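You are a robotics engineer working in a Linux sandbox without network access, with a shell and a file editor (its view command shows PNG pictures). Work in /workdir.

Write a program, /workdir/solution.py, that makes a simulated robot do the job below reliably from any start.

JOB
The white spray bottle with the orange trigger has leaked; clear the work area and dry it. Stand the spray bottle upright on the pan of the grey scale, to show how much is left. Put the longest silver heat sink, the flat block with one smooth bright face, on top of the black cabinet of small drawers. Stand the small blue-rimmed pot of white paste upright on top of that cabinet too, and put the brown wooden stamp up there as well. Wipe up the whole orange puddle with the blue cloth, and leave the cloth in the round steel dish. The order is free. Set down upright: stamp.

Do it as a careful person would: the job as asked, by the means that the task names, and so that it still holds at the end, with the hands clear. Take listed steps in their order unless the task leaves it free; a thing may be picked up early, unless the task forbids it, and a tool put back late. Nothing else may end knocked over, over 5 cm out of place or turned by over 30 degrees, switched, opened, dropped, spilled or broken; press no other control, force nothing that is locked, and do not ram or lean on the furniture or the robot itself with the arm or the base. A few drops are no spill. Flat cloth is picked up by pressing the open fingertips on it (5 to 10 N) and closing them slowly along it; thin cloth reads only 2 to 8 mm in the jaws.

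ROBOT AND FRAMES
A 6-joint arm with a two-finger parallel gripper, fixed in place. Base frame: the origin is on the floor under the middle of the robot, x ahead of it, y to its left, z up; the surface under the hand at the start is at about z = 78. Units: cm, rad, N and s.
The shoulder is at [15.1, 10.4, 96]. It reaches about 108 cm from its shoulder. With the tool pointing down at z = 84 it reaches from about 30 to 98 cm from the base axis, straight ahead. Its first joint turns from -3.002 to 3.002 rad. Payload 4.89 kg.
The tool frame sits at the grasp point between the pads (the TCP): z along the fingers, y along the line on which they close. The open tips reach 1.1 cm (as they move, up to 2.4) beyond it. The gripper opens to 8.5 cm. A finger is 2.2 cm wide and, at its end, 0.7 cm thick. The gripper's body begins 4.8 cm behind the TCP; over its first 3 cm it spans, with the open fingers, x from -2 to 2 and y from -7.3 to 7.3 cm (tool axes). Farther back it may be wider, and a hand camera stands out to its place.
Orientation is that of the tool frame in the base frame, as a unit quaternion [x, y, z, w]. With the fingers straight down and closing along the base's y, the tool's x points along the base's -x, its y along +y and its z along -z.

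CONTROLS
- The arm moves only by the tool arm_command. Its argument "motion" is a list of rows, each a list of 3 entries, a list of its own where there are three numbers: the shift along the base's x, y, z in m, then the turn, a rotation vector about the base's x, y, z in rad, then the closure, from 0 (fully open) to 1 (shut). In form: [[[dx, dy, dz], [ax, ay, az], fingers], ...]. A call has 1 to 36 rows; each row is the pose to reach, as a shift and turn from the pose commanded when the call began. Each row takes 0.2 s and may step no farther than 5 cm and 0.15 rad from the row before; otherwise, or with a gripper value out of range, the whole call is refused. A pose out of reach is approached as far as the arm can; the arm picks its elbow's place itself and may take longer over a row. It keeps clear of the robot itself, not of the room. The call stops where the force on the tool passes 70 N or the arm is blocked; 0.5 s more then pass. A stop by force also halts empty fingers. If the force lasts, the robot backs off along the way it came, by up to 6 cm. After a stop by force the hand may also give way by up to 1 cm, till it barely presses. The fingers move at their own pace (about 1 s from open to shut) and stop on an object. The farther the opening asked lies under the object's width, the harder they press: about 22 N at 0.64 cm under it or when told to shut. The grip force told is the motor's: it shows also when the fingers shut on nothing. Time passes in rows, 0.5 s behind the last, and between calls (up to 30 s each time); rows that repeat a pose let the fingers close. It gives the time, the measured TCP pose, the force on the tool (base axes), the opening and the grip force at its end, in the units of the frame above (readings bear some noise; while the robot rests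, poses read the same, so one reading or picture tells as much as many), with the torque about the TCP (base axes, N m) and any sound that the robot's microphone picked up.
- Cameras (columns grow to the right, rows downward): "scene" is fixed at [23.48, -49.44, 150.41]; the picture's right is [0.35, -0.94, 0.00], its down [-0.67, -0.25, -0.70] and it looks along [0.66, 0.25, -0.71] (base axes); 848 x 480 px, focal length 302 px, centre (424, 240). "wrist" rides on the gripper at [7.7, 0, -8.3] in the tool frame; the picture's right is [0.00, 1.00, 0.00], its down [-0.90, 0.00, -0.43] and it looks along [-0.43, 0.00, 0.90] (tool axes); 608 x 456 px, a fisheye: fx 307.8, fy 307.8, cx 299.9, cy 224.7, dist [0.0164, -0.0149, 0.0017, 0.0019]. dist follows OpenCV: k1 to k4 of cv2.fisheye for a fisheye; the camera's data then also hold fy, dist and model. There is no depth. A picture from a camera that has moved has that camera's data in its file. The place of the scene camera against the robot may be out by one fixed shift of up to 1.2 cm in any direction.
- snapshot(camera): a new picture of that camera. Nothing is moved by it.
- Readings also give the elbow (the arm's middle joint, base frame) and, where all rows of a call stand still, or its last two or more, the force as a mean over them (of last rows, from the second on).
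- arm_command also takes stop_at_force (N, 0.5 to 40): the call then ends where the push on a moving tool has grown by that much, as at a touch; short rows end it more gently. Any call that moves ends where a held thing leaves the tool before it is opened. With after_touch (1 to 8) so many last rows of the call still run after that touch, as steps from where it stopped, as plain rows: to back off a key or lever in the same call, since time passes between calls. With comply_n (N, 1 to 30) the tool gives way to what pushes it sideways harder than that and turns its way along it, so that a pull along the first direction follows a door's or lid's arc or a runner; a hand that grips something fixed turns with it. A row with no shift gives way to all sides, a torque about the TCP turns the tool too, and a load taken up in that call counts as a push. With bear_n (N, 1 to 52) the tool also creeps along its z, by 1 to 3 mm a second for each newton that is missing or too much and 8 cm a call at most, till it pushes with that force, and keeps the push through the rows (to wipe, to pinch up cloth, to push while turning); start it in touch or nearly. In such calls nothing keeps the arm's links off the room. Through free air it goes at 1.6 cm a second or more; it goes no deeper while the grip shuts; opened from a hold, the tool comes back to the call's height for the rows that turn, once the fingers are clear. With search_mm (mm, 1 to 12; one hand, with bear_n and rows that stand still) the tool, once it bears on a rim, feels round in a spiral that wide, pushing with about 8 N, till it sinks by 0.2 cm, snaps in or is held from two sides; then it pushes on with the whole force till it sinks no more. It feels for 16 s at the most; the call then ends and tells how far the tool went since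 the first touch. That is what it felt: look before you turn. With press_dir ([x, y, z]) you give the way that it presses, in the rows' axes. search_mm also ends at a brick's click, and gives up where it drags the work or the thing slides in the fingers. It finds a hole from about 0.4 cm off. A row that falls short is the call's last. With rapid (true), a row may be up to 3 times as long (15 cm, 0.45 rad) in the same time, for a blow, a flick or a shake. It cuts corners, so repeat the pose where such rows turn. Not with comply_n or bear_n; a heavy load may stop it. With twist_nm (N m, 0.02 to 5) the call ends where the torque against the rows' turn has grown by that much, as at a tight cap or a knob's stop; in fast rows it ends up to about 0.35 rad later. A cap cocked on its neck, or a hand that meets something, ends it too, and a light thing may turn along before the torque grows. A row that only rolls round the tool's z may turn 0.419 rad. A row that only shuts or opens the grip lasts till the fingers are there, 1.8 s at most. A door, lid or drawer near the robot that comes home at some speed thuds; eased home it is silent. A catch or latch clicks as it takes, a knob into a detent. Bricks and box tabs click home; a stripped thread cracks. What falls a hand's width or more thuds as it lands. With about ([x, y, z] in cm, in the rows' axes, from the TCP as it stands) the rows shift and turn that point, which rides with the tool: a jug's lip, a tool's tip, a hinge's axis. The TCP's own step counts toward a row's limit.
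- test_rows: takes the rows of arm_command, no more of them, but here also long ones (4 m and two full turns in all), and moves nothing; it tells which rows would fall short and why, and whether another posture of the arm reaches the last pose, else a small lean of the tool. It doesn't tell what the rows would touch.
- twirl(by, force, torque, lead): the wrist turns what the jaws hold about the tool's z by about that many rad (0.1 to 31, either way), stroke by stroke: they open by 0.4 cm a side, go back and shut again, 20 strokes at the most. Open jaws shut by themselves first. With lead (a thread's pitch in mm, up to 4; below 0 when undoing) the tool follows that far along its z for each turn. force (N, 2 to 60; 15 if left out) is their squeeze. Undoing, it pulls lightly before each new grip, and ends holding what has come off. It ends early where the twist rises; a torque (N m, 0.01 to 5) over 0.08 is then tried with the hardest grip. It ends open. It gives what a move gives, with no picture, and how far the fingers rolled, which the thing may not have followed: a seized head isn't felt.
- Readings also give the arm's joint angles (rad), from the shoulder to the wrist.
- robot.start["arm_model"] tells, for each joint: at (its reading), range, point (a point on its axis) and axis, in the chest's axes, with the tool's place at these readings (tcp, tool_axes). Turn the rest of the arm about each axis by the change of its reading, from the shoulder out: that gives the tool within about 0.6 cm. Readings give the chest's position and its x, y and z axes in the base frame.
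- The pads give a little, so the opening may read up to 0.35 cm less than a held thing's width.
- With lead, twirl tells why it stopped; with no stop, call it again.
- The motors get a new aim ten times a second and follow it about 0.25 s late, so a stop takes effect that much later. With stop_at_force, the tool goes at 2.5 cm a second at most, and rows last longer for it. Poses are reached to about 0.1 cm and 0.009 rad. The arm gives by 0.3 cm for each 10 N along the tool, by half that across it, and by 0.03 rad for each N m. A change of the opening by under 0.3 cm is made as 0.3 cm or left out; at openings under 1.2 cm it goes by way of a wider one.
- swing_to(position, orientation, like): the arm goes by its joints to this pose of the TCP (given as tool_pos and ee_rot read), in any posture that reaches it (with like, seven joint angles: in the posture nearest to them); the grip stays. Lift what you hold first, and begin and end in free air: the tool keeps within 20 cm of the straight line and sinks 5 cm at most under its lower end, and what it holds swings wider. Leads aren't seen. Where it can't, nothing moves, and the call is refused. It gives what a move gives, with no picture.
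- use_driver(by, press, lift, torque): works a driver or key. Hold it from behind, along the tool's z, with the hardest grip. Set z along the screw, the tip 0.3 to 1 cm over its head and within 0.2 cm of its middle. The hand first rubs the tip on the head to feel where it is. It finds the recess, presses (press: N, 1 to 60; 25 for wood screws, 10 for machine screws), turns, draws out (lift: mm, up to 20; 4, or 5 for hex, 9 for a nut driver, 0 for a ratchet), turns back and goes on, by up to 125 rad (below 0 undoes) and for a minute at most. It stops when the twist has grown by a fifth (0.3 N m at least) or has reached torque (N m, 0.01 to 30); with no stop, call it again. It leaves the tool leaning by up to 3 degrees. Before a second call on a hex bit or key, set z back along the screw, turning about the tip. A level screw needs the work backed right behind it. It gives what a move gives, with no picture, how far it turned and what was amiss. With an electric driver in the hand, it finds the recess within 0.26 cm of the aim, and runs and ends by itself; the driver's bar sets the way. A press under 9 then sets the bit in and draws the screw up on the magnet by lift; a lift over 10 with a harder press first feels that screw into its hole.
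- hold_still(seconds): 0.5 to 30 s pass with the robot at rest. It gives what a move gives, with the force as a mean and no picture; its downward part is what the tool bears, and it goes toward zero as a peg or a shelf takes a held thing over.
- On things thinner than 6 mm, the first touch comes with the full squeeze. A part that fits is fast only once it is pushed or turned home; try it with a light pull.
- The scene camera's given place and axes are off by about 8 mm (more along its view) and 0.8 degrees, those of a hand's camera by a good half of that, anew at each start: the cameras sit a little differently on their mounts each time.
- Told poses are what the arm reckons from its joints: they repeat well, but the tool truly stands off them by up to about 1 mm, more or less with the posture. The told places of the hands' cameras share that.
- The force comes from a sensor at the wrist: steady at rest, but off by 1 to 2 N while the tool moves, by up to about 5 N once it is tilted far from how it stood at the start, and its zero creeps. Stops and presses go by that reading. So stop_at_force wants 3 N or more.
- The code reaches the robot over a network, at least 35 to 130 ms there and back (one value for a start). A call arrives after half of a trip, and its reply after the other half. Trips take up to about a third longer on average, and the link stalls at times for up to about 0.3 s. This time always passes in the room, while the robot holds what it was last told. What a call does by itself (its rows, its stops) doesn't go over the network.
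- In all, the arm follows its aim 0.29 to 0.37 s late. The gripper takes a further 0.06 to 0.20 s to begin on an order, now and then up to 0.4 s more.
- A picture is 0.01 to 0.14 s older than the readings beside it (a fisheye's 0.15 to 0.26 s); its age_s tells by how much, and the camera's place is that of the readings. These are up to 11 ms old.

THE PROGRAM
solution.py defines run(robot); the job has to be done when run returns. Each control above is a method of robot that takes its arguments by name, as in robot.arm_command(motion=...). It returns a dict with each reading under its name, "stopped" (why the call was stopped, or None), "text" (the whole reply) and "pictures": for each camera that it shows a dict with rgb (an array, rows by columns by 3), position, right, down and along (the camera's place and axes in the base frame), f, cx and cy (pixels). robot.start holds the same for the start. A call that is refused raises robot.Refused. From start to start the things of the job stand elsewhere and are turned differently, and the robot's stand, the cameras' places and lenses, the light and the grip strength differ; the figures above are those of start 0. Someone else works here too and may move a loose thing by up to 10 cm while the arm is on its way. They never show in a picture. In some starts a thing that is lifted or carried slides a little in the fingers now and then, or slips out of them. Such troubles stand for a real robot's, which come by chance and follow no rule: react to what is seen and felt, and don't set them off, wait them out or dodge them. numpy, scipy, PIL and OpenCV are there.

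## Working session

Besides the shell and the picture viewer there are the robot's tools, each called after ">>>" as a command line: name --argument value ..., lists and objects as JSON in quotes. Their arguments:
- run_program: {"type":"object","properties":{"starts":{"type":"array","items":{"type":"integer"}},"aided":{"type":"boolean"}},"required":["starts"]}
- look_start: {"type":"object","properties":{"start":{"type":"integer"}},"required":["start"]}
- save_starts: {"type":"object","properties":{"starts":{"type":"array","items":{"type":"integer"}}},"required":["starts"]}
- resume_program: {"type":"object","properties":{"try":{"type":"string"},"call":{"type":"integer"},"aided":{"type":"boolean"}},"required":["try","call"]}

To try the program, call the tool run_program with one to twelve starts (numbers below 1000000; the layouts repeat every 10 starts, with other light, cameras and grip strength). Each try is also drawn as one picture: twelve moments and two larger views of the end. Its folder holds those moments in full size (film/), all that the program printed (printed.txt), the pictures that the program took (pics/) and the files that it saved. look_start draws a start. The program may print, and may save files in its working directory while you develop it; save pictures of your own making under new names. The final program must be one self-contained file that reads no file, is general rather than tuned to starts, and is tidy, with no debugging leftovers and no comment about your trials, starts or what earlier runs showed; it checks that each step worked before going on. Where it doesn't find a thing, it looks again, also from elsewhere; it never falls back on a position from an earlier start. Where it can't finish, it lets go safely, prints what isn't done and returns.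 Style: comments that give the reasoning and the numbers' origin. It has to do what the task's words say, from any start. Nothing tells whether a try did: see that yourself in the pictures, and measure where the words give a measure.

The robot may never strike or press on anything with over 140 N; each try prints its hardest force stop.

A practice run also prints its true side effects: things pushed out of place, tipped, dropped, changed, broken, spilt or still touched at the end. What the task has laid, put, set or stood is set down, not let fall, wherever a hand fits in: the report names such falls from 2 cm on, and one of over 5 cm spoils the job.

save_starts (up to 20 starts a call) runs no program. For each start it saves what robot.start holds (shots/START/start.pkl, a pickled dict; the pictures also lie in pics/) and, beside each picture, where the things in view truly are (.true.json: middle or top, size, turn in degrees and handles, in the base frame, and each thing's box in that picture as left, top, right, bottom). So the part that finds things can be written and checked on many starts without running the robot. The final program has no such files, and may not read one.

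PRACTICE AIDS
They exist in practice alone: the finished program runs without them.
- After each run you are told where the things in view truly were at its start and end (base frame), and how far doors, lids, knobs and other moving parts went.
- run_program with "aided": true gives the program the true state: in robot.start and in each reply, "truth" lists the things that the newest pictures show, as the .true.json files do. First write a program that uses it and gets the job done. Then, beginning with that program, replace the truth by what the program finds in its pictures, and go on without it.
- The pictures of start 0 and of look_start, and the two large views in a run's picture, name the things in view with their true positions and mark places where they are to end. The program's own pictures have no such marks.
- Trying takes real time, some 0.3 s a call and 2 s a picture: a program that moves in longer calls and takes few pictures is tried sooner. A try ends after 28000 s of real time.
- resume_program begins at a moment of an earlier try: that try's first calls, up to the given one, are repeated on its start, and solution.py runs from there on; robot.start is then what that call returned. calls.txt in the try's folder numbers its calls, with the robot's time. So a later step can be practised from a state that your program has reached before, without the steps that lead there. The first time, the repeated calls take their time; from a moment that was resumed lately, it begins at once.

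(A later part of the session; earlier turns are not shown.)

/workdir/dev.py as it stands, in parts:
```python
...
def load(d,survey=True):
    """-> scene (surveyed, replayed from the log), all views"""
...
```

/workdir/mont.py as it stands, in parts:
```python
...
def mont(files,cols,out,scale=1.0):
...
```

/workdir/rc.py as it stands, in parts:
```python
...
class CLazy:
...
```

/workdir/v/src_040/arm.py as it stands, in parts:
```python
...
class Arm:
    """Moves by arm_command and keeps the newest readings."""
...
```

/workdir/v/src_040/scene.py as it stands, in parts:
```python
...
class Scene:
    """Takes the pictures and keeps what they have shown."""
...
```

>>> run_program --starts '[162,163,164,165,166,167,168,169,170,171]'

```text
start 162: the program ran to its end; ended at 471 s after 236 calls; force stops 0; side effects: none; picture: runs/040_start162/film.png
truly, at the start (base frame, cm): bench cleaner bottle middle [31.4, -16.7, 89.2], turned -46.0 degrees; parts scale pan top [61.8, -36.0, 79.8], turned -90.0 degrees; long heat sink middle [48.4, -17.3, 79.4], turned 163.0 degrees; small parts cabinet top top [84.0, 2.0, 108.0], turned -90.0 degrees; thermal paste pot middle [65.0, 20.6, 79.7], turned -136.0 degrees; rubber stamp middle [63.5, 34.5, 81.3], turned -90.0 degrees; microfibre cloth middle [38.1, 34.9, 78.3], its own corners [[21.6, 51.8, 78.3], [21.3, 19.5, 78.4], [53.6, 18.7, 78.3], [53.8, 51.0, 78.5]], 100% lying open; steel dish middle [31.6, -39.0, 80.5], turned -86.0 degrees; bench cleaner bottle trigger middle [29.3, -14.5, 96.0], turned to -0.0 degrees (shut 0.0, open 20.0)
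truly, at the end (base frame, cm): bench cleaner bottle middle [60.3, -36.1, 91.0], turned 0.0 degrees; parts scale pan top [61.8, -36.0, 79.8], turned -90.0 degrees; long heat sink middle [83.8, 2.0, 109.4], turned -180.0 degrees; small parts cabinet top top [84.0, 2.0, 108.0], turned -90.0 degrees; thermal paste pot middle [83.3, -11.0, 109.7], turned -136.0 degrees; rubber stamp middle [83.1, 14.9, 111.3], turned -85.0 degrees; microfibre cloth middle [31.9, -38.2, 81.6], its own corners [[29.0, -41.2, 78.7], [28.6, -38.6, 79.1], [32.3, -37.7, 79.0], [32.3, -37.8, 78.6]], 15% lying open; steel dish middle [31.5, -38.4, 80.5], turned -88.0 degrees; top third small parts cabinet drawer middle [83.5, -2.9, 102.8], slid to 0.0 (shut 0.0, open 12.5); top second small parts cabinet drawer middle [83.5, 6.8, 102.8], slid to 0.0 (shut 0.0, open 12.5); top right small parts cabinet drawer middle [83.5, -12.6, 102.8], slid to 0.0 (shut 0.0, open 12.5); top left small parts cabinet drawer middle [83.5, 16.5, 102.8], slid to 0.0 (shut 0.0, open 12.5); second third small parts cabinet drawer middle [83.5, -2.9, 95.5], slid to 0.0 (shut 0.0, open 12.5); second second small parts cabinet drawer middle [83.5, 6.8, 95.5], slid to 0.0 (shut 0.0, open 12.5); second right small parts cabinet drawer middle [83.5, -12.6, 95.5], slid to 0.0 (shut 0.0, open 12.5); small heat sink middle [61.0, -3.5, 80.9], turned -98.0 degrees
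truly, parts that move: bench cleaner bottle trigger turns from 0 (shut) to 20 (open) degrees: -0 at the start, -0 to -0 on the way, -0 at the end; desk fan vanes turns from 0 (shut) to 180 (open) degrees: 0 at the start, 0 to 0 on the way, 0 at the end; top left small parts cabinet drawer slides from 0 (shut) to 125 (open) mm: 0 at the start, 0 to 0 on the way, 0 at the end; top second small parts cabinet drawer slides from 0 (shut) to 125 (open) mm: 0 at the start, 0 to 0 on the way, 0 at the end; second left small parts cabinet drawer slides from 0 (shut) to 125 (open) mm: 0 at the start, 0 to 0 on the way, 0 at the end; second second small parts cabinet drawer slides from 0 (shut) to 125 (open) mm: 0 at the start, 0 to 0 on the way, 0 at the end; third left small parts cabinet drawer slides from 0 (shut) to 125 (open) mm: 0 at the start, 0 to 0 on the way, 0 at the end; top third small parts cabinet drawer slides from 0 (shut) to 125 (open) mm: 0 at the start, 0 to 0 on the way, 0 at the end
The job is done.

start 163: the program ran to its end; ended at 576 s after 304 calls; force stops 0; side effects: heat sink was pushed out of place; picture: runs/040_start163/film.png
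truly, at the start (base frame, cm): bench cleaner bottle middle [42.8, -23.4, 89.2], turned 37.0 degrees; parts scale pan top [71.8, -41.0, 79.8], turned -90.0 degrees; long heat sink middle [41.0, -9.5, 79.4], turned 102.0 degrees; small parts cabinet top top [94.0, -3.0, 108.0], turned -90.0 degrees; thermal paste pot middle [82.5, 9.4, 79.7], turned -92.0 degrees; rubber stamp middle [73.5, 29.5, 81.3], turned -90.0 degrees; microfibre cloth middle [48.1, 29.9, 78.3], its own corners [[31.6, 46.8, 78.3], [31.3, 14.5, 78.4], [63.6, 13.7, 78.3], [63.8, 45.9, 78.5]], 100% lying open; steel dish middle [42.5, -46.9, 80.5], turned -170.0 degrees
truly, at the end (base frame, cm): bench cleaner bottle middle [70.1, -40.9, 91.0], turned 0.0 degrees; parts scale pan top [71.8, -41.0, 79.8], turned -90.0 degrees; long heat sink middle [93.6, -2.8, 109.4], turned -180.0 degrees; small parts cabinet top top [94.0, -3.0, 108.0], turned -90.0 degrees; thermal paste pot middle [93.2, -15.8, 109.7], turned -131.0 degrees; rubber stamp middle [93.1, 10.1, 111.3], turned -109.0 degrees; microfibre cloth middle [42.6, -46.7, 81.6], its own corners [[39.3, -48.9, 78.7], [40.4, -51.3, 78.7], [46.2, -49.8, 78.9], [43.4, -48.2, 78.7]], 12% lying open; steel dish middle [42.5, -46.9, 80.5], turned -170.0 degrees; top second small parts cabinet drawer middle [93.5, 1.8, 102.8], slid to 0.0 (shut 0.0, open 12.5); top third small parts cabinet drawer middle [93.5, -7.9, 102.8], slid to 0.0 (shut 0.0, open 12.5); top left small parts cabinet drawer middle [93.5, 11.5, 102.8], slid to 0.0 (shut 0.0, open 12.5)
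truly, parts that move: bench cleaner bottle trigger turns from 0 (shut) to 20 (open) degrees: -0 at the start, -0 to -0 on the way, -0 at the end; desk fan vanes turns from 0 (shut) to 180 (open) degrees: 0 at the start, 0 to 0 on the way, 0 at the end; top left small parts cabinet drawer slides from 0 (shut) to 125 (open) mm: 0 at the start, 0 to 0 on the way, 0 at the end; second left small parts cabinet drawer slides from 0 (shut) to 125 (open) mm: 0 at the start, 0 to 0 on the way, 0 at the end; top second small parts cabinet drawer slides from 0 (shut) to 125 (open) mm: 0 at the start, 0 to 0 on the way, 0 at the end; top third small parts cabinet drawer slides from 0 (shut) to 125 (open) mm: 0 at the start, 0 to 0 on the way, 0 at the end; top right small parts cabinet drawer slides from 0 (shut) to 125 (open) mm: 0 at the start, 0 to 0 on the way, 0 at the end; second second small parts cabinet drawer slides from 0 (shut) to 125 (open) mm: 0 at the start, 0 to 0 on the way, 0 at the end
The job is done.

start 164: the program ran to its end; ended at 465 s after 236 calls; force stops 0; side effects: none; picture: runs/040_start164/film.png
truly, at the start (base frame, cm): bench cleaner bottle middle [46.0, -17.8, 89.2], turned 80.0 degrees; parts scale pan top [71.8, -36.0, 79.8], turned -90.0 degrees; long heat sink middle [37.0, -13.2, 79.4], turned -97.0 degrees; small parts cabinet top top [94.0, 2.0, 108.0], turned -90.0 degrees; thermal paste pot middle [76.5, 16.9, 79.7], turned -55.0 degrees; rubber stamp middle [73.5, 34.5, 81.3], turned -90.0 degrees; microfibre cloth middle [48.1, 34.9, 78.3], its own corners [[31.6, 51.9, 78.3], [31.3, 19.5, 78.4], [63.6, 18.7, 78.3], [63.8, 51.0, 78.5]], 100% lying open; steel dish middle [45.0, -33.7, 80.5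], turned -116.0 degrees; bench cleaner bottle trigger middle [45.4, -20.9, 96.0], turned to -0.0 degrees (shut 0.0, open 20.0)
truly, at the end (base frame, cm): bench cleaner bottle middle [70.2, -36.0, 91.0], turned 0.0 degrees; parts scale pan top [71.8, -36.0, 79.8], turned -90.0 degrees; long heat sink middle [93.7, 2.1, 109.4], turned -180.0 degrees; small parts cabinet top top [94.0, 2.0, 108.0], turned -90.0 degrees; thermal paste pot middle [93.2, -11.0, 109.7], turned -55.0 degrees; rubber stamp middle [93.1, 15.1, 111.3], turned -106.0 degrees; microfibre cloth middle [44.9, -33.8, 81.7], its own corners [[40.4, -34.8, 78.6], [43.5, -38.4, 79.7], [46.2, -30.6, 78.7], [44.2, -33.4, 80.3]], 12% lying open; steel dish middle [45.0, -33.7, 80.5], turned -116.0 degrees; top third small parts cabinet drawer middle [93.5, -2.9, 102.8], slid to 0.0 (shut 0.0, open 12.5); top second small parts cabinet drawer middle [93.5, 6.8, 102.8], slid to 0.0 (shut 0.0, open 12.5)
truly, parts that move: bench cleaner bottle trigger turns from 0 (shut) to 20 (open) degrees: -0 at the start, -0 to -0 on the way, -0 at the end; desk fan vanes turns from 0 (shut) to 180 (open) degrees: 0 at the start, 0 to 0 on the way, 0 at the end; top left small parts cabinet drawer slides from 0 (shut) to 125 (open) mm: 0 at the start, 0 to 0 on the way, 0 at the end; top second small parts cabinet drawer slides from 0 (shut) to 125 (open) mm: 0 at the start, 0 to 0 on the way, 0 at the end; second left small parts cabinet drawer slides from 0 (shut) to 125 (open) mm: 0 at the start, 0 to 0 on the way, 0 at the end; top third small parts cabinet drawer slides from 0 (shut) to 125 (open) mm: 0 at the start, 0 to 0 on the way, 0 at the end; top right small parts cabinet drawer slides from 0 (shut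) to 125 (open) mm: 0 at the start, 0 to 0 on the way, 0 at the end; second third small parts cabinet drawer slides from 0 (shut) to 125 (open) mm: 0 at the start, 0 to 0 on the way, 0 at the end
The job is done.

start 165: the program ran to its end; ended at 654 s after 335 calls; force stops 0; side effects: none; picture: runs/040_start165/film.png
truly, at the start (base frame, cm): bench cleaner bottle middle [40.9, -24.2, 89.2], turned -3.0 degrees; parts scale pan top [71.8, -41.0, 79.8], turned -90.0 degrees; long heat sink middle [59.9, -19.3, 79.4], turned -94.0 degrees; small parts cabinet top top [94.0, -3.0, 108.0], turned -90.0 degrees; thermal paste pot middle [72.9, 20.3, 79.7], turned 104.0 degrees; rubber stamp middle [73.5, 29.5, 81.3], turned -90.0 degrees; microfibre cloth middle [48.1, 29.9, 78.3], its own corners [[31.6, 46.8, 78.3], [31.3, 14.5, 78.4], [63.6, 13.7, 78.3], [63.8, 45.9, 78.5]], 100% lying open; steel dish middle [48.0, -44.4, 80.5], turned -24.0 degrees
truly, at the end (base frame, cm): bench cleaner bottle middle [70.3, -40.9, 91.0], turned 0.0 degrees; parts scale pan top [71.8, -41.0, 79.8], turned -90.0 degrees; long heat sink middle [93.7, -2.7, 109.4], turned -180.0 degrees; small parts cabinet top top [94.0, -3.0, 108.0], turned -90.0 degrees; thermal paste pot middle [93.4, -15.7, 109.7], turned 60.0 degrees; rubber stamp middle [93.0, 10.2, 111.3], turned -107.0 degrees; microfibre cloth middle [48.1, -44.5, 81.8], its own corners [[44.8, -45.3, 78.7], [46.7, -45.5, 78.6], [51.2, -43.6, 78.9], [46.9, -46.0, 79.2]], 14% lying open; steel dish middle [48.0, -44.4, 80.5], turned -24.0 degrees; top second small parts cabinet drawer middle [93.5, 1.8, 102.8], slid to 0.0 (shut 0.0, open 12.5); top third small parts cabinet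 drawer middle [93.5, -7.9, 102.8], slid to 0.0 (shut 0.0, open 12.5)
truly, parts that move: bench cleaner bottle trigger turns from 0 (shut) to 20 (open) degrees: -0 at the start, -0 to -0 on the way, -0 at the end; desk fan vanes turns from 0 (shut) to 180 (open) degrees: 0 at the start, 0 to 0 on the way, 0 at the end; top left small parts cabinet drawer slides from 0 (shut) to 125 (open) mm: 0 at the start, 0 to 0 on the way, 0 at the end; second left small parts cabinet drawer slides from 0 (shut) to 125 (open) mm: 0 at the start, 0 to 0 on the way, 0 at the end; top second small parts cabinet drawer slides from 0 (shut) to 125 (open) mm: 0 at the start, 0 to 0 on the way, 0 at the end; top third small parts cabinet drawer slides from 0 (shut) to 125 (open) mm: 0 at the start, 0 to 0 on the way, 0 at the end; top right small parts cabinet drawer slides from 0 (shut) to 125 (open) mm: 0 at the start, 0 to 0 on the way, 0 at the end; second second small parts cabinet drawer slides from 0 (shut) to 125 (open) mm: 0 at the start, 0 to 0 on the way, 0 at the end
The job is done.

start 166: the program ran to its end; ended at 546 s after 280 calls; force stops 0; side effects: none; picture: runs/040_start166/film.png
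truly, at the start (base frame, cm): bench cleaner bottle middle [42.4, -14.2, 89.2], turned -107.0 degrees; parts scale pan top [71.8, -36.0, 79.8], turned -90.0 degrees; long heat sink middle [61.3, -4.3, 79.4], turned -86.0 degrees; small parts cabinet top top [94.0, 2.0, 108.0], turned -90.0 degrees; thermal paste pot middle [80.1, 7.1, 79.7], turned -19.0 degrees; rubber stamp middle [73.5, 34.5, 81.3], turned -90.0 degrees; microfibre cloth middle [48.1, 34.9, 78.3], its own corners [[31.6, 51.9, 78.3], [31.3, 19.5, 78.4], [63.6, 18.7, 78.3], [63.8, 51.0, 78.5]], 100% lying open; steel dish middle [42.2, -42.3, 80.5], turned 118.0 degrees
truly, at the end (base frame, cm): bench cleaner bottle middle [72.7, -36.0, 91.0], turned 180.0 degrees; parts scale pan top [71.8, -36.0, 79.8], turned -90.0 degrees; long heat sink middle [93.6, 2.1, 109.4], turned 0.0 degrees; small parts cabinet top top [94.0, 2.0, 108.0], turned -90.0 degrees; thermal paste pot middle [93.3, -10.9, 109.7], turned -20.0 degrees; rubber stamp middle [93.2, 15.1, 111.3], turned -102.0 degrees; microfibre cloth middle [42.4, -42.3, 81.7], its own corners [[37.7, -43.3, 78.7], [38.9, -41.3, 79.4], [41.8, -42.7, 78.7], [38.8, -42.6, 78.7]], 12% lying open; steel dish middle [42.1, -42.2, 80.5], turned 118.0 degrees; top third small parts cabinet drawer middle [93.5, -2.9, 102.8], slid to 0.0 (shut 0.0, open 12.5); top second small parts cabinet drawer middle [93.5, 6.8, 102.8], slid to 0.0 (shut 0.0, open 12.5)
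truly, parts that move: bench cleaner bottle trigger turns from 0 (shut) to 20 (open) degrees: -0 at the start, -0 to -0 on the way, -0 at the end; desk fan vanes turns from 0 (shut) to 180 (open) degrees: 0 at the start, 0 to 0 on the way, 0 at the end; top left small parts cabinet drawer slides from 0 (shut) to 125 (open) mm: 0 at the start, 0 to 0 on the way, 0 at the end; top second small parts cabinet drawer slides from 0 (shut) to 125 (open) mm: 0 at the start, 0 to 0 on the way, 0 at the end; second left small parts cabinet drawer slides from 0 (shut) to 125 (open) mm: 0 at the start, 0 to 0 on the way, 0 at the end; top third small parts cabinet drawer slides from 0 (shut) to 125 (open) mm: 0 at the start, 0 to 0 on the way, 0 at the end; top right small parts cabinet drawer slides from 0 (shut) to 125 (open) mm: 0 at the start, 0 to 0 on the way, 0 at the end; second third small parts cabinet drawer slides from 0 (shut) to 125 (open) mm: 0 at the start, 0 to 0 on the way, 0 at the end
The job is done.

start 167: the program ran to its end; ended at 476 s after 236 calls; force stops 0; side effects: none; picture: runs/040_start167/film.png
truly, at the start (base frame, cm): bench cleaner bottle middle [31.1, -19.6, 89.2], turned 58.0 degrees; parts scale pan top [61.8, -36.0, 79.8], turned -90.0 degrees; long heat sink middle [43.6, -22.1, 79.4], turned 168.0 degrees; small parts cabinet top top [84.0, 2.0, 108.0], turned -90.0 degrees; thermal paste pot middle [39.1, 14.4, 79.7], turned 7.0 degrees; rubber stamp middle [63.5, 34.5, 81.3], turned -90.0 degrees; microfibre cloth middle [38.1, 34.9, 78.3], its own corners [[21.6, 51.8, 78.3], [21.3, 19.5, 78.4], [53.6, 18.7, 78.3], [53.8, 51.0, 78.5]], 100% lying open; steel dish middle [33.7, -42.1, 80.5], turned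 -154.0 degrees
truly, at the end (base frame, cm): bench cleaner bottle middle [60.4, -35.9, 91.0], turned 0.0 degrees; parts scale pan top [61.8, -36.0, 79.8], turned -90.0 degrees; long heat sink middle [83.7, 2.2, 109.4], turned 180.0 degrees; small parts cabinet top top [84.0, 2.0, 108.0], turned -90.0 degrees; thermal paste pot middle [83.2, -10.8, 109.7], turned 22.0 degrees; rubber stamp middle [83.2, 15.2, 111.3], turned -105.0 degrees; microfibre cloth middle [33.7, -42.4, 81.7], its own corners [[29.7, -43.4, 78.6], [28.5, -42.7, 80.1], [31.4, -46.1, 78.7], [31.5, -42.2, 78.6]], 14% lying open; steel dish middle [33.6, -42.4, 80.5], turned -153.0 degrees; top third small parts cabinet drawer middle [83.5, -2.9, 102.8], slid to 0.0 (shut 0.0, open 12.5); top second small parts cabinet drawer middle [83.5, 6.8, 102.8], slid to 0.0 (shut 0.0, open 12.5); top right small parts cabinet drawer middle [83.5, -12.6, 102.8], slid to 0.0 (shut 0.0, open 12.5); top left small parts cabinet drawer middle [83.5, 16.5, 102.8], slid to 0.0 (shut 0.0, open 12.5); second third small parts cabinet drawer middle [83.5, -2.9, 95.5], slid to 0.0 (shut 0.0, open 12.5); second second small parts cabinet drawer middle [83.5, 6.8, 95.5], slid to 0.0 (shut 0.0, open 12.5); second right small parts cabinet drawer middle [83.5, -12.6, 95.5], slid to 0.0 (shut 0.0, open 12.5); small heat sink middle [61.0, -3.5, 80.9], turned -98.0 degrees
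truly, parts that move: bench cleaner bottle trigger turns from 0 (shut) to 20 (open) degrees: -0 at the start, -0 to -0 on the way, -0 at the end; desk fan vanes turns from 0 (shut) to 180 (open) degrees: 0 at the start, 0 to 0 on the way, 0 at the end; top left small parts cabinet drawer slides from 0 (shut) to 125 (open) mm: 0 at the start, 0 to 0 on the way, 0 at the end; top second small parts cabinet drawer slides from 0 (shut) to 125 (open) mm: 0 at the start, 0 to 0 on the way, 0 at the end; second left small parts cabinet drawer slides from 0 (shut) to 125 (open) mm: 0 at the start, 0 to 0 on the way, 0 at the end; second second small parts cabinet drawer slides from 0 (shut) to 125 (open) mm: 0 at the start, 0 to 0 on the way, 0 at the end; third left small parts cabinet drawer slides from 0 (shut) to 125 (open) mm: 0 at the start, 0 to 0 on the way, 0 at the end; top third small parts cabinet drawer slides from 0 (shut) to 125 (open) mm: 0 at the start, 0 to 0 on the way, 0 at the end
The job is done.

start 168: the program ran to its end; ended at 534 s after 280 calls; force stops 0; side effects: none; picture: runs/040_start168/film.png
truly, at the start (base frame, cm): bench cleaner bottle middle [33.8, -23.0, 89.2], turned 120.0 degrees; parts scale pan top [66.8, -31.0, 79.8], turned -90.0 degrees; long heat sink middle [56.1, -17.6, 79.4], turned -8.0 degrees; small parts cabinet top top [89.0, 7.0, 108.0], turned -90.0 degrees; thermal paste pot middle [74.4, 3.7, 79.7], turned 13.0 degrees; rubber stamp middle [68.5, 39.5, 81.3], turned -90.0 degrees; microfibre cloth middle [43.1, 39.9, 78.3], its own corners [[26.6, 56.8, 78.3], [26.3, 24.5, 78.4], [58.6, 23.7, 78.3], [58.8, 56.0, 78.5]], 100% lying open; steel dish middle [37.9, -39.2, 80.5],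 turned -163.0 degrees
truly, at the end (base frame, cm): bench cleaner bottle middle [67.4, -31.0, 91.0], turned 180.0 degrees; parts scale pan top [66.8, -31.0, 79.8], turned -90.0 degrees; long heat sink middle [88.8, 6.9, 109.4], turned 0.0 degrees; small parts cabinet top top [89.0, 7.0, 108.0], turned -90.0 degrees; thermal paste pot middle [88.2, -6.1, 109.7], turned 28.0 degrees; rubber stamp middle [88.2, 19.9, 111.3], turned -117.0 degrees; microfibre cloth middle [38.5, -39.0, 81.6], its own corners [[35.6, -38.6, 78.7], [37.1, -39.5, 78.8], [37.7, -39.4, 78.7], [35.4, -35.1, 79.9]], 13% lying open; steel dish middle [37.9, -39.2, 80.5], turned -163.0 degrees; top third small parts cabinet drawer middle [88.5, 2.1, 102.8], slid to 0.0 (shut 0.0, open 12.5); top right small parts cabinet drawer middle [88.5, -7.6, 102.8], slid to 0.0 (shut 0.0, open 12.5); top second small parts cabinet drawer middle [88.5, 11.8, 102.8], slid to 0.0 (shut 0.0, open 12.5); bench cleaner bottle trigger middle [70.5, -31.0, 97.8], turned to -0.0 degrees (shut 0.0, open 20.0); second third small parts cabinet drawer middle [88.5, 2.1, 95.5], slid to 0.0 (shut 0.0, open 12.5); small heat sink middle [66.0, 1.5, 80.9], turned -98.0 degrees; second right small parts cabinet drawer middle [88.5, -7.6, 95.5], slid to 0.0 (shut 0.0, open 12.5); small heat sink middle [67.5, -5.0, 80.9], turned -84.0 degrees
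truly, parts that move: bench cleaner bottle trigger turns from 0 (shut) to 20 (open) degrees: -0 at the start, -0 to -0 on the way, -0 at the end; top left small parts cabinet drawer slides from 0 (shut) to 125 (open) mm: 0 at the start, 0 to 0 on the way, 0 at the end; desk fan vanes turns from 0 (shut) to 180 (open) degrees: 0 at the start, 0 to 0 on the way, 0 at the end; top second small parts cabinet drawer slides from 0 (shut) to 125 (open) mm: 0 at the start, 0 to 0 on the way, 0 at the end; second left small parts cabinet drawer slides from 0 (shut) to 125 (open) mm: 0 at the start, 0 to 0 on the way, 0 at the end; second second small parts cabinet drawer slides from 0 (shut) to 125 (open) mm: 0 at the start, 0 to 0 on the way, 0 at the end; top third small parts cabinet drawer slides from 0 (shut) to 125 (open) mm: 0 at the start, 0 to 0 on the way, 0 at the end; third left small parts cabinet drawer slides from 0 (shut) to 125 (open) mm: 0 at the start, 0 to 0 on the way, 0 at the end
The job is done.

start 169: the program ran to its end; ended at 524 s after 278 calls; force stops 0; side effects: none; picture: runs/040_start169/film.png
truly, at the start (base frame, cm): bench cleaner bottle middle [45.7, -16.0, 89.2], turned -21.0 degrees; parts scale pan top [71.8, -36.0, 79.8], turned -90.0 degrees; long heat sink middle [60.4, -15.0, 79.4], turned 34.0 degrees; small parts cabinet top top [94.0, 2.0, 108.0], turned -90.0 degrees; thermal paste pot middle [78.4, 8.1, 79.7], turned -148.0 degrees; rubber stamp middle [73.5, 34.5, 81.3], turned -90.0 degrees; microfibre cloth middle [48.1, 34.9, 78.3], its own corners [[31.6, 51.8, 78.3], [31.3, 19.5, 78.4], [63.6, 18.7, 78.3], [63.8, 50.9, 78.5]], 100% lying open; steel dish middle [45.8, -43.5, 80.5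], turned 123.0 degrees; bench cleaner bottle trigger middle [42.8, -14.9, 96.0], turned to -0.0 degrees (shut 0.0, open 20.0)
truly, at the end (base frame, cm): bench cleaner bottle middle [70.6, -36.2, 91.0], turned 0.0 degrees; parts scale pan top [71.8, -36.0, 79.8], turned -90.0 degrees; long heat sink middle [93.6, 2.0, 109.4], turned 1.0 degrees; small parts cabinet top top [94.0, 2.0, 108.0], turned -90.0 degrees; thermal paste pot middle [93.4, -11.0, 109.7], turned -147.0 degrees; rubber stamp middle [92.8, 15.0, 111.3], turned -105.0 degrees; microfibre cloth middle [45.6, -42.7, 81.8], its own corners [[43.6, -45.5, 78.7], [44.3, -45.8, 78.8], [43.6, -42.6, 78.7], [42.2, -39.6, 79.9]], 13% lying open; steel dish middle [45.8, -43.1, 80.5], turned 123.0 degrees; top third small parts cabinet drawer middle [93.5, -2.9, 102.8], slid to 0.0 (shut 0.0, open 12.5); top second small parts cabinet drawer middle [93.5, 6.8, 102.8], slid to 0.0 (shut 0.0, open 12.5)
truly, parts that move: bench cleaner bottle trigger turns from 0 (shut) to 20 (open) degrees: -0 at the start, -0 to -0 on the way, -0 at the end; desk fan vanes turns from 0 (shut) to 180 (open) degrees: 0 at the start, 0 to 0 on the way, 0 at the end; top left small parts cabinet drawer slides from 0 (shut) to 125 (open) mm: 0 at the start, 0 to 0 on the way, 0 at the end; top second small parts cabinet drawer slides from 0 (shut) to 125 (open) mm: 0 at the start, 0 to 0 on the way, 0 at the end; second left small parts cabinet drawer slides from 0 (shut) to 125 (open) mm: 0 at the start, 0 to 0 on the way, 0 at the end; top third small parts cabinet drawer slides from 0 (shut) to 125 (open) mm: 0 at the start, 0 to 0 on the way, 0 at the end; top right small parts cabinet drawer slides from 0 (shut) to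 125 (open) mm: 0 at the start, 0 to 0 on the way, 0 at the end; second third small parts cabinet drawer slides from 0 (shut) to 125 (open) mm: 0 at the start, 0 to 0 on the way, 0 at the end
The job is done.

start 170: the program ran to its end; ended at 468 s after 236 calls; force stops 0; side effects: none; picture: runs/040_start170/film.png
truly, at the start (base frame, cm): bench cleaner bottle middle [48.5, -5.0, 89.2], turned 47.0 degrees; parts scale pan top [71.8, -31.0, 79.8], turned -90.0 degrees; long heat sink middle [61.3, -5.5, 79.4], turned -5.0 degrees; small parts cabinet top top [94.0, 7.0, 108.0], turned -90.0 degrees; thermal paste pot middle [67.6, 14.6, 79.7], turned 129.0 degrees; rubber stamp middle [73.5, 39.5, 81.3], turned -90.0 degrees; microfibre cloth middle [48.1, 39.9, 78.3], its own corners [[31.6, 56.8, 78.3], [31.3, 24.5, 78.4], [63.6, 23.7, 78.3], [63.8, 55.9, 78.5]], 100% lying open; steel dish middle [40.9, -34.4, 80.5], turned -131.0 degrees
truly, at the end (base frame, cm): bench cleaner bottle middle [70.4, -30.8, 91.0], turned 0.0 degrees; long heat sink middle [93.7, 7.1, 109.4], turned 0.0 degrees; small parts cabinet top top [94.0, 7.0, 108.0], turned -90.0 degrees; thermal paste pot middle [93.2, -5.9, 109.7], turned 129.0 degrees; rubber stamp middle [93.2, 20.0, 111.3], turned -108.0 degrees; microfibre cloth middle [41.1, -34.3, 81.9], its own corners [[37.4, -35.7, 78.7], [38.8, -36.6, 78.9], [37.8, -36.2, 79.8], [41.6, -36.3, 78.7]], 13% lying open; steel dish middle [40.9, -34.4, 80.5], turned -131.0 degrees; bench cleaner bottle trigger middle [67.4, -30.8, 97.8], turned to -0.0 degrees (shut 0.0, open 20.0); top third small parts cabinet drawer middle [93.5, 2.1, 102.8], slid to 0.0 (shut 0.0, open 12.5); top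 right small parts cabinet drawer middle [93.5, -7.6, 102.8], slid to 0.0 (shut 0.0, open 12.5)
truly, parts that move: bench cleaner bottle trigger turns from 0 (shut) to 20 (open) degrees: -0 at the start, -0 to -0 on the way, -0 at the end; desk fan vanes turns from 0 (shut) to 180 (open) degrees: 0 at the start, 0 to 0 on the way, 0 at the end; top left small parts cabinet drawer slides from 0 (shut) to 125 (open) mm: 0 at the start, 0 to 0 on the way, 0 at the end; top second small parts cabinet drawer slides from 0 (shut) to 125 (open) mm: 0 at the start, 0 to 0 on the way, 0 at the end; second left small parts cabinet drawer slides from 0 (shut) to 125 (open) mm: 0 at the start, 0 to 0 on the way, 0 at the end; second second small parts cabinet drawer slides from 0 (shut) to 125 (open) mm: 0 at the start, 0 to 0 on the way, 0 at the end; top third small parts cabinet drawer slides from 0 (shut) to 125 (open) mm: 0 at the start, 0 to 0 on the way, 0 at the end; top right small parts cabinet drawer slides from 0 (shut) to 125 (open) mm: 0 at the start, 0 to 0 on the way, 0 at the end
The job is done.

start 171: the program ran to its end; ended at 700 s after 368 calls; force stops 0; side effects: none; picture: runs/040_start171/film.png
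truly, at the start (base frame, cm): bench cleaner bottle middle [41.5, -11.3, 89.2], turned -65.0 degrees; parts scale pan top [71.8, -36.0, 79.8], turned -90.0 degrees; long heat sink middle [53.5, -12.8, 79.4], turned 131.0 degrees; small parts cabinet top top [94.0, 2.0, 108.0], turned -90.0 degrees; thermal paste pot middle [82.4, 18.0, 79.7], turned -169.0 degrees; rubber stamp middle [73.5, 34.5, 81.3], turned -90.0 degrees; microfibre cloth middle [48.1, 34.9, 78.3], its own corners [[31.6, 51.8, 78.3], [31.3, 19.5, 78.4], [63.6, 18.7, 78.3], [63.8, 50.9, 78.5]], 100% lying open; steel dish middle [39.6, -42.0, 80.5], turned 101.0 degrees
truly, at the end (base frame, cm): bench cleaner bottle middle [70.5, -36.0, 91.0], turned 0.0 degrees; parts scale pan top [71.8, -36.0, 79.8], turned -90.0 degrees; long heat sink middle [93.6, 2.2, 109.4], turned -180.0 degrees; small parts cabinet top top [94.0, 2.0, 108.0], turned -90.0 degrees; thermal paste pot middle [93.3, -10.8, 109.7], turned 180.0 degrees; rubber stamp middle [92.9, 15.3, 111.3], turned -109.0 degrees; microfibre cloth middle [39.5, -41.8, 81.7], its own corners [[36.9, -44.9, 78.6], [39.8, -45.4, 78.7], [41.7, -40.6, 78.7], [35.9, -42.3, 78.6]], 13% lying open; steel dish middle [39.6, -42.0, 80.5], turned 101.0 degrees; top third small parts cabinet drawer middle [93.5, -2.9, 102.8], slid to 0.0 (shut 0.0, open 12.5); top second small parts cabinet drawer middle [93.5, 6.8, 102.8], slid to 0.0 (shut 0.0, open 12.5)
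truly, parts that move: bench cleaner bottle trigger turns from 0 (shut) to 20 (open) degrees: -0 at the start, -0 to -0 on the way, -0 at the end; desk fan vanes turns from 0 (shut) to 180 (open) degrees: 0 at the start, 0 to 0 on the way, 0 at the end; top left small parts cabinet drawer slides from 0 (shut) to 125 (open) mm: 0 at the start, 0 to 0 on the way, 0 at the end; top second small parts cabinet drawer slides from 0 (shut) to 125 (open) mm: 0 at the start, 0 to 0 on the way, 0 at the end; second left small parts cabinet drawer slides from 0 (shut) to 125 (open) mm: 0 at the start, 0 to 0 on the way, 0 at the end; top third small parts cabinet drawer slides from 0 (shut) to 125 (open) mm: 0 at the start, 0 to 0 on the way, 0 at the end; top right small parts cabinet drawer slides from 0 (shut) to 125 (open) mm: 0 at the start, 0 to 0 on the way, 0 at the end; second third small parts cabinet drawer slides from 0 (shut) to 125 (open) mm: 0 at the start, 0 to 0 on the way, 0 at the end
The job is done.
```

```bash
cd /workdir && ls runs | grep 040 && ls runs/040_start163 && cat runs/040_start163/printed.txt | tail -30 && cat t47.py
```

```text
040_start162
040_start163
040_start164
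040_start165
040_start166
040_start167
040_start168
040_start169
040_start170
040_start171
calls.txt
film
film.png
pics
printed.txt
solution.py
The job is done.
from cache import *
ims=[]
for d in ('028_start143','028_start145','028_start149','028_start151'):
    sc,V=quick(d)
    ks=[k for k in range(11,len(V)) if np.linalg.norm(V[k].reading['tool_pos']-SURVEY[0].p)<0.6]
    print(d,len(V),ks)
    if not ks: print([(k,V[k].reading['tool_pos'].round().tolist()) for k in range(11,36)])
    for k in ks or [14]:
        for j in (k-1,k+4,k+9,k+12,k+13):
            im=V[j].rgb[...,::-1].copy(); cv2.putText(im,f'{d[-3:]}:{j}',(10,40),0,1.3,(0,255,255),3); ims.append(im)
mont(ims,5,'v/a.png',0.5)
```

View /workdir/runs/040_start163/film.png

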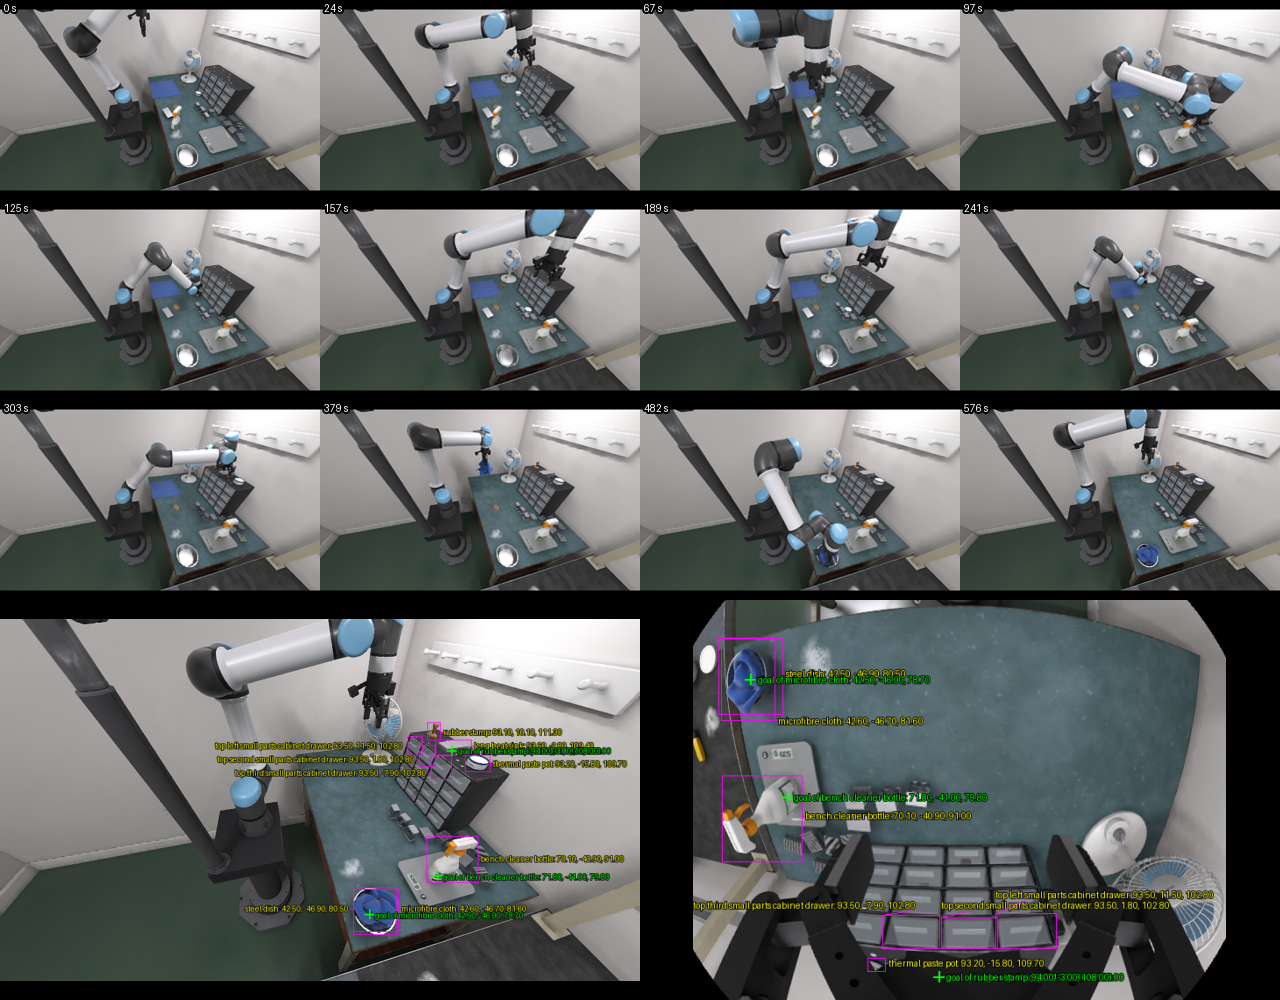

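```bash
cd /workdir && cat cache.py rc.py mont.py && sed -n 30,130p runs/040_start163/calls.txt | cut -c1-200; ls runs/040_start163/pics | head -100 | tr '\n' ' '; ls runs/040_start163/film
```

```text
"""cache of the surveys of all replayable runs"""
from rc import *
RUNS=[os.path.basename(d) for r in ('018','019','021','023','024','027','028','029','03?') for d in sorted(glob.glob(f'/workdir/runs/{r}_start*'))]
def quick(d):
    """scene with the camera calibrated and the bench known, without searching"""
    f=f'/workdir/runs/{d}/meta.pkl'; g=f.replace('meta','log'); rb=Rb()
    if os.path.exists(f) or os.path.exists(g):
        L=pickle.load(open(f if os.path.exists(f) else g,'rb')); rb.start=L['start']; sc=Scene(Arm(rb)); V=Lazy(d,L,sc.camera); sc.log=open(f'/workdir/runs/{d}/log.txt').read().split('\n')
    else:
        rb.start=pickle.load(open(f'/workdir/shots/{d.split("start")[1]}/start.pkl','rb')); sc=Scene(Arm(rb)); V=CLazy(d,rb.start,sc.camera); sc.log=[]
    c=f'/workdir/v/cache/{d}.pkl'
    if not os.path.exists(c):
        s,_=(opened if sc.log else copened)(d)
        pickle.dump((s.camera.shift,s.camera.turn,s.bench,{n:(NM[t.shape],t.p,t.yaw,t.score) for n,t in s.things.items()},s.puddle,s.spill),open(c,'wb'))
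    sc.camera.shift,sc.camera.turn,sc.bench,th,sc.puddle,sc.spill=pickle.load(open(c,'rb'))
    sc.things={n:Thing(BYN[t[0]],*t[1:]) for n,t in th.items()}; sc.views=V[:11]; sc.V=V
    return sc,V
if __name__=='__main__':
    cv2.setNumThreads(1); os.makedirs('/workdir/v/cache',exist_ok=True)
    for d in RUNS[int(sys.argv[1])::2]:
        try: sc,V=quick(d); t=sc.things[DISH.name]; print(d,(t.p-sc.things[CABINET.name].p)[:2].round(1),round(t.score,2),end=' | ',flush=True)
        except Exception as e: print(d,'ERR',repr(e)[:60])
"""replay of clean-build runs from pics/"""
from rp import *
import glob,json
class CLazy:
    def __init__(s,d,start,cam):
        s.f=sorted(glob.glob(f'/workdir/runs/{d}/pics/*_wrist.json'),key=lambda f:int(os.path.basename(f).split('_')[0]))[1:]; s.cam=cam; s.c={}
        s.calls=[int(os.path.basename(f).split('_')[0]) for f in s.f]
        w=start['pictures']['wrist']; R=Rotation.from_quat(start['ee_rot']).as_matrix()
        s.A=R.T@np.array([w['right'],w['down'],w['along']]).T; s.o=R.T@(np.array(w['position'])-start['tool_pos'])
    def __len__(s): return len(s.f)
    def at(s,call): return s[s.calls.index(call)]
    def __getitem__(s,k):
        if isinstance(k,slice): return [s[i] for i in range(*k.indices(len(s)))]
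        if k not in s.c:
            w=json.load(open(s.f[k])); w['rgb']=cv2.imread(s.f[k][:-4]+'png')[...,::-1].copy()
            R=np.array([w['right'],w['down'],w['along']]).T@s.A.T
            rd=dict(tool_pos=np.array(w['position'])-R@s.o,ee_rot=Rotation.from_matrix(R).as_quat(),finger_gap=8.5)
            v=View(s.cam,w,rd); v.k=k; v.reading=rd; v.call=s.calls[k]; s.c[k]=v
        return s.c[k]
def copened(d):
    rb=Rb(); rb.start=pickle.load(open(f'/workdir/shots/{d.split("start")[1]}/start.pkl','rb')); sc=Scene(Arm(rb)); V=CLazy(d,rb.start,sc.camera); n=[0]
    def look(*a,**k):
        v=V[n[0]]; n[0]+=1; sc.views.append(v); return v
    sc.look=look; sc.look_at=lambda *a,**k:[look(),look()]; sc.survey(); sc.V=V; sc.things0=dict(sc.things)
    return sc,V
import cv2,sys,numpy as np
def mont(files,cols,out,scale=1.0):
    ims=[cv2.imread(f) if isinstance(f,str) else f for f in files]
    h=max(i.shape[0] for i in ims); w=max(i.shape[1] for i in ims)
    rows=(len(ims)+cols-1)//cols
    M=np.zeros((rows*h,cols*w,3),np.uint8)
    for k,i in enumerate(ims):
        M[k//cols*h:k//cols*h+i.shape[0],k%cols*w:k%cols*w+i.shape[1]]=i
    if scale!=1: M=cv2.resize(M,None,fx=scale,fy=scale,interpolation=cv2.INTER_AREA if scale<1 else cv2.INTER_CUBIC)
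    cv2.imwrite(out,M)
if __name__=='__main__':
    mont(sys.argv[4:],int(sys.argv[2]),sys.argv[1],float(sys.argv[3]))
30 51.9 s snapshot
31 54.1 s arm_command
32 55.1 s hold_still
33 55.2 s snapshot
34 59.3 s arm_command
35 60.4 s hold_still
36 60.5 s snapshot
37 62.5 s arm_command
38 63.5 s hold_still
39 63.6 s snapshot
40 66.7 s test_rows
41 68.7 s arm_command
42 69.7 s hold_still
43 69.8 s snapshot
44 71.6 s arm_command
45 72.7 s hold_still
46 72.8 s snapshot
47 74.4 s arm_command
48 79.0 s arm_command
49 80.5 s arm_command
50 82.5 s arm_command
51 86.3 s arm_command
52 87.3 s hold_still
53 87.4 s snapshot
54 88.4 s arm_command
55 91.0 s arm_command
56 96.7 s arm_command
57 98.6 s arm_command
58 100.4 s arm_command
59 101.5 s hold_still
60 101.5 s snapshot
61 105.1 s arm_command
62 106.2 s hold_still
63 106.4 s snapshot
64 108.3 s arm_command
65 109.4 s hold_still
66 109.5 s snapshot
67 112.2 s test_rows
68 113.7 s arm_command
69 114.8 s hold_still
70 114.9 s snapshot
71 117.5 s arm_command
72 118.5 s hold_still
73 118.6 s snapshot
74 123.0 s arm_command
75 125.2 s arm_command
76 127.8 s arm_command
77 132.0 s arm_command
78 134.1 s arm_command
79 138.1 s arm_command
80 139.2 s hold_still
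81 139.3 s snapshot
82 141.7 s arm_command
83 142.7 s hold_still
84 142.8 s snapshot
85 145.3 s arm_command
86 146.4 s hold_still
87 146.5 s snapshot
88 148.5 s arm_command
89 149.5 s hold_still
90 149.6 s snapshot
91 152.0 s arm_command
92 153.1 s hold_still
93 153.2 s snapshot
94 155.7 s arm_command
95 156.8 s hold_still
96 156.9 s snapshot
97 158.9 s arm_command
98 159.9 s hold_still
99 160.0 s snapshot
100 162.0 s arm_command
101 163.1 s hold_still
102 163.2 s snapshot
103 168.3 s arm_command
104 169.4 s hold_still
105 169.5 s snapshot
106 177.7 s arm_command
107 178.7 s hold_still
108 178.8 s snapshot
109 181.9 s arm_command
110 183.0 s hold_still
111 183.1 s snapshot
112 186.1 s test_rows
113 189.0 s arm_command
114 190.1 s hold_still
115 190.2 s snapshot
116 192.9 s arm_command
117 194.0 s hold_still
118 194.1 s snapshot
119 198.5 s arm_command
120 200.8 s arm_command
121 202.8 s arm_command
122 206.6 s arm_command
123 209.1 s arm_command
124 214.8 s arm_command
125 216.1 s arm_command
126 217.9 s arm_command
127 218.9 s hold_still
128 219.0 s snapshot
129 222.6 s arm_command
130 223.7 s hold_still
000_scene.json 000_scene.png 000_wrist.json 000_wrist.png 004_wrist.json 004_wrist.png 007_wrist.json 007_wrist.png 011_wrist.json 011_wrist.png 014_wrist.json 014_wrist.png 018_wrist.json 018_wrist.png 021_wrist.json 021_wrist.png 025_wrist.json 025_wrist.png 028_wrist.json 028_wrist.png 032_wrist.json 032_wrist.png 036_wrist.json 036_wrist.png 039_wrist.json 039_wrist.png 043_wrist.json 043_wrist.png 046_wrist.json 046_wrist.png 051_wrist.json 051_wrist.png 055_wrist.json 055_wrist.png 064_wrist.json 064_wrist.png 072_wrist.json 072_wrist.png 076_wrist.json 076_wrist.png 079_wrist.json 079_wrist.png 084_wrist.json 084_wrist.png 088_wrist.json 088_wrist.png 099_wrist.json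 099_wrist.png 102_wrist.json 102_wrist.png 105_wrist.json 105_wrist.png 109_wrist.json 109_wrist.png 112_wrist.json 112_wrist.png 116_wrist.json 116_wrist.png 119_wrist.json 119_wrist.png 122_wrist.json 122_wrist.png 126_wrist.json 126_wrist.png 130_wrist.json 130_wrist.png 133_wrist.json 133_wrist.png 138_wrist.json 138_wrist.png 141_wrist.json 141_wrist.png 153_wrist.json 153_wrist.png 156_wrist.json 156_wrist.png 160_wrist.json 160_wrist.png 164_wrist.json 164_wrist.png 167_wrist.json 167_wrist.png 180_wrist.json 180_wrist.png 183_wrist.json 183_wrist.png 186_wrist.json 186_wrist.png 191_wrist.json 191_wrist.png 194_wrist.json 194_wrist.png 206_wrist.json 206_wrist.png 209_wrist.json 209_wrist.png 212_wrist.json 212_wrist.png 216_wrist.json 216_wrist.png 00_0s.png
01_24s.png
02_67s.png
03_97s.png
04_125s.png
05_157s.png
06_189s.png
07_241s.png
08_303s.png
09_379s.png
10_482s.png
11_576s.png
```

>>> save_starts --starts '[162,163,164,165,166,167,168,169,170,171]'

```text
shots/162: start.pkl, pics/000_scene.true.json, pics/000_wrist.true.json
shots/163: start.pkl, pics/000_scene.true.json, pics/000_wrist.true.json
shots/164: start.pkl, pics/000_scene.true.json, pics/000_wrist.true.json
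shots/165: start.pkl, pics/000_scene.true.json, pics/000_wrist.true.json
shots/166: start.pkl, pics/000_scene.true.json, pics/000_wrist.true.json
shots/167: start.pkl, pics/000_scene.true.json, pics/000_wrist.true.json
shots/168: start.pkl, pics/000_scene.true.json, pics/000_wrist.true.json
shots/169: start.pkl, pics/000_scene.true.json, pics/000_wrist.true.json
shots/170: start.pkl, pics/000_scene.true.json, pics/000_wrist.true.json
shots/171: start.pkl, pics/000_scene.true.json, pics/000_wrist.true.json
```

```bash
cd /workdir && cat > t51.py <<'E'
from cache import *
d='040_start163'
rb=Rb(); rb.start=pickle.load(open(f'/workdir/shots/163/start.pkl','rb')); sc=Scene(Arm(rb)); V=CLazy(d,rb.start,sc.camera)
ims=[]
for j in range(16,34):
    print(j,V[j].call,V[j].reading['tool_pos'].round(1))
for j in (1,2,18,19,20,21,22,23,28,29,31,32):
    im=V[j].rgb[...,::-1].copy(); cv2.putText(im,f'{d[-3:]}:{j}',(10,40),0,1.3,(0,255,255),3); ims.append(im)
mont(ims,3,'v/a.png',0.8)
E
python3 t51.py
```

```text
16 72 [ 71.1 -41.  110. ]
17 76 [ 73.5  -0.6 123. ]
18 79 [ 73.5  19.5 123.1]
19 84 [ 78.7   9.4 123. ]
20 88 [78.8  9.4 88.8]
21 99 [ 42. -32. 123.]
22 102 [ 41.9  -0.  123. ]
23 105 [ 42.   30.  123.1]
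24 109 [ 62.  28. 123.]
25 112 [ 62.  -0. 123.]
26 116 [ 61.9 -28.  123.1]
27 119 [ 62. -12. 126.]
28 122 [ 61.9  12.  126. ]
29 126 [ 60.    0.1 123. ]
30 130 [ 69.8  -4.9 123. ]
31 133 [ 69.9 -24.8 123. ]
32 138 [ 75.7 -17.  123. ]
33 141 [ 75.7 -16.9  88.9]
```

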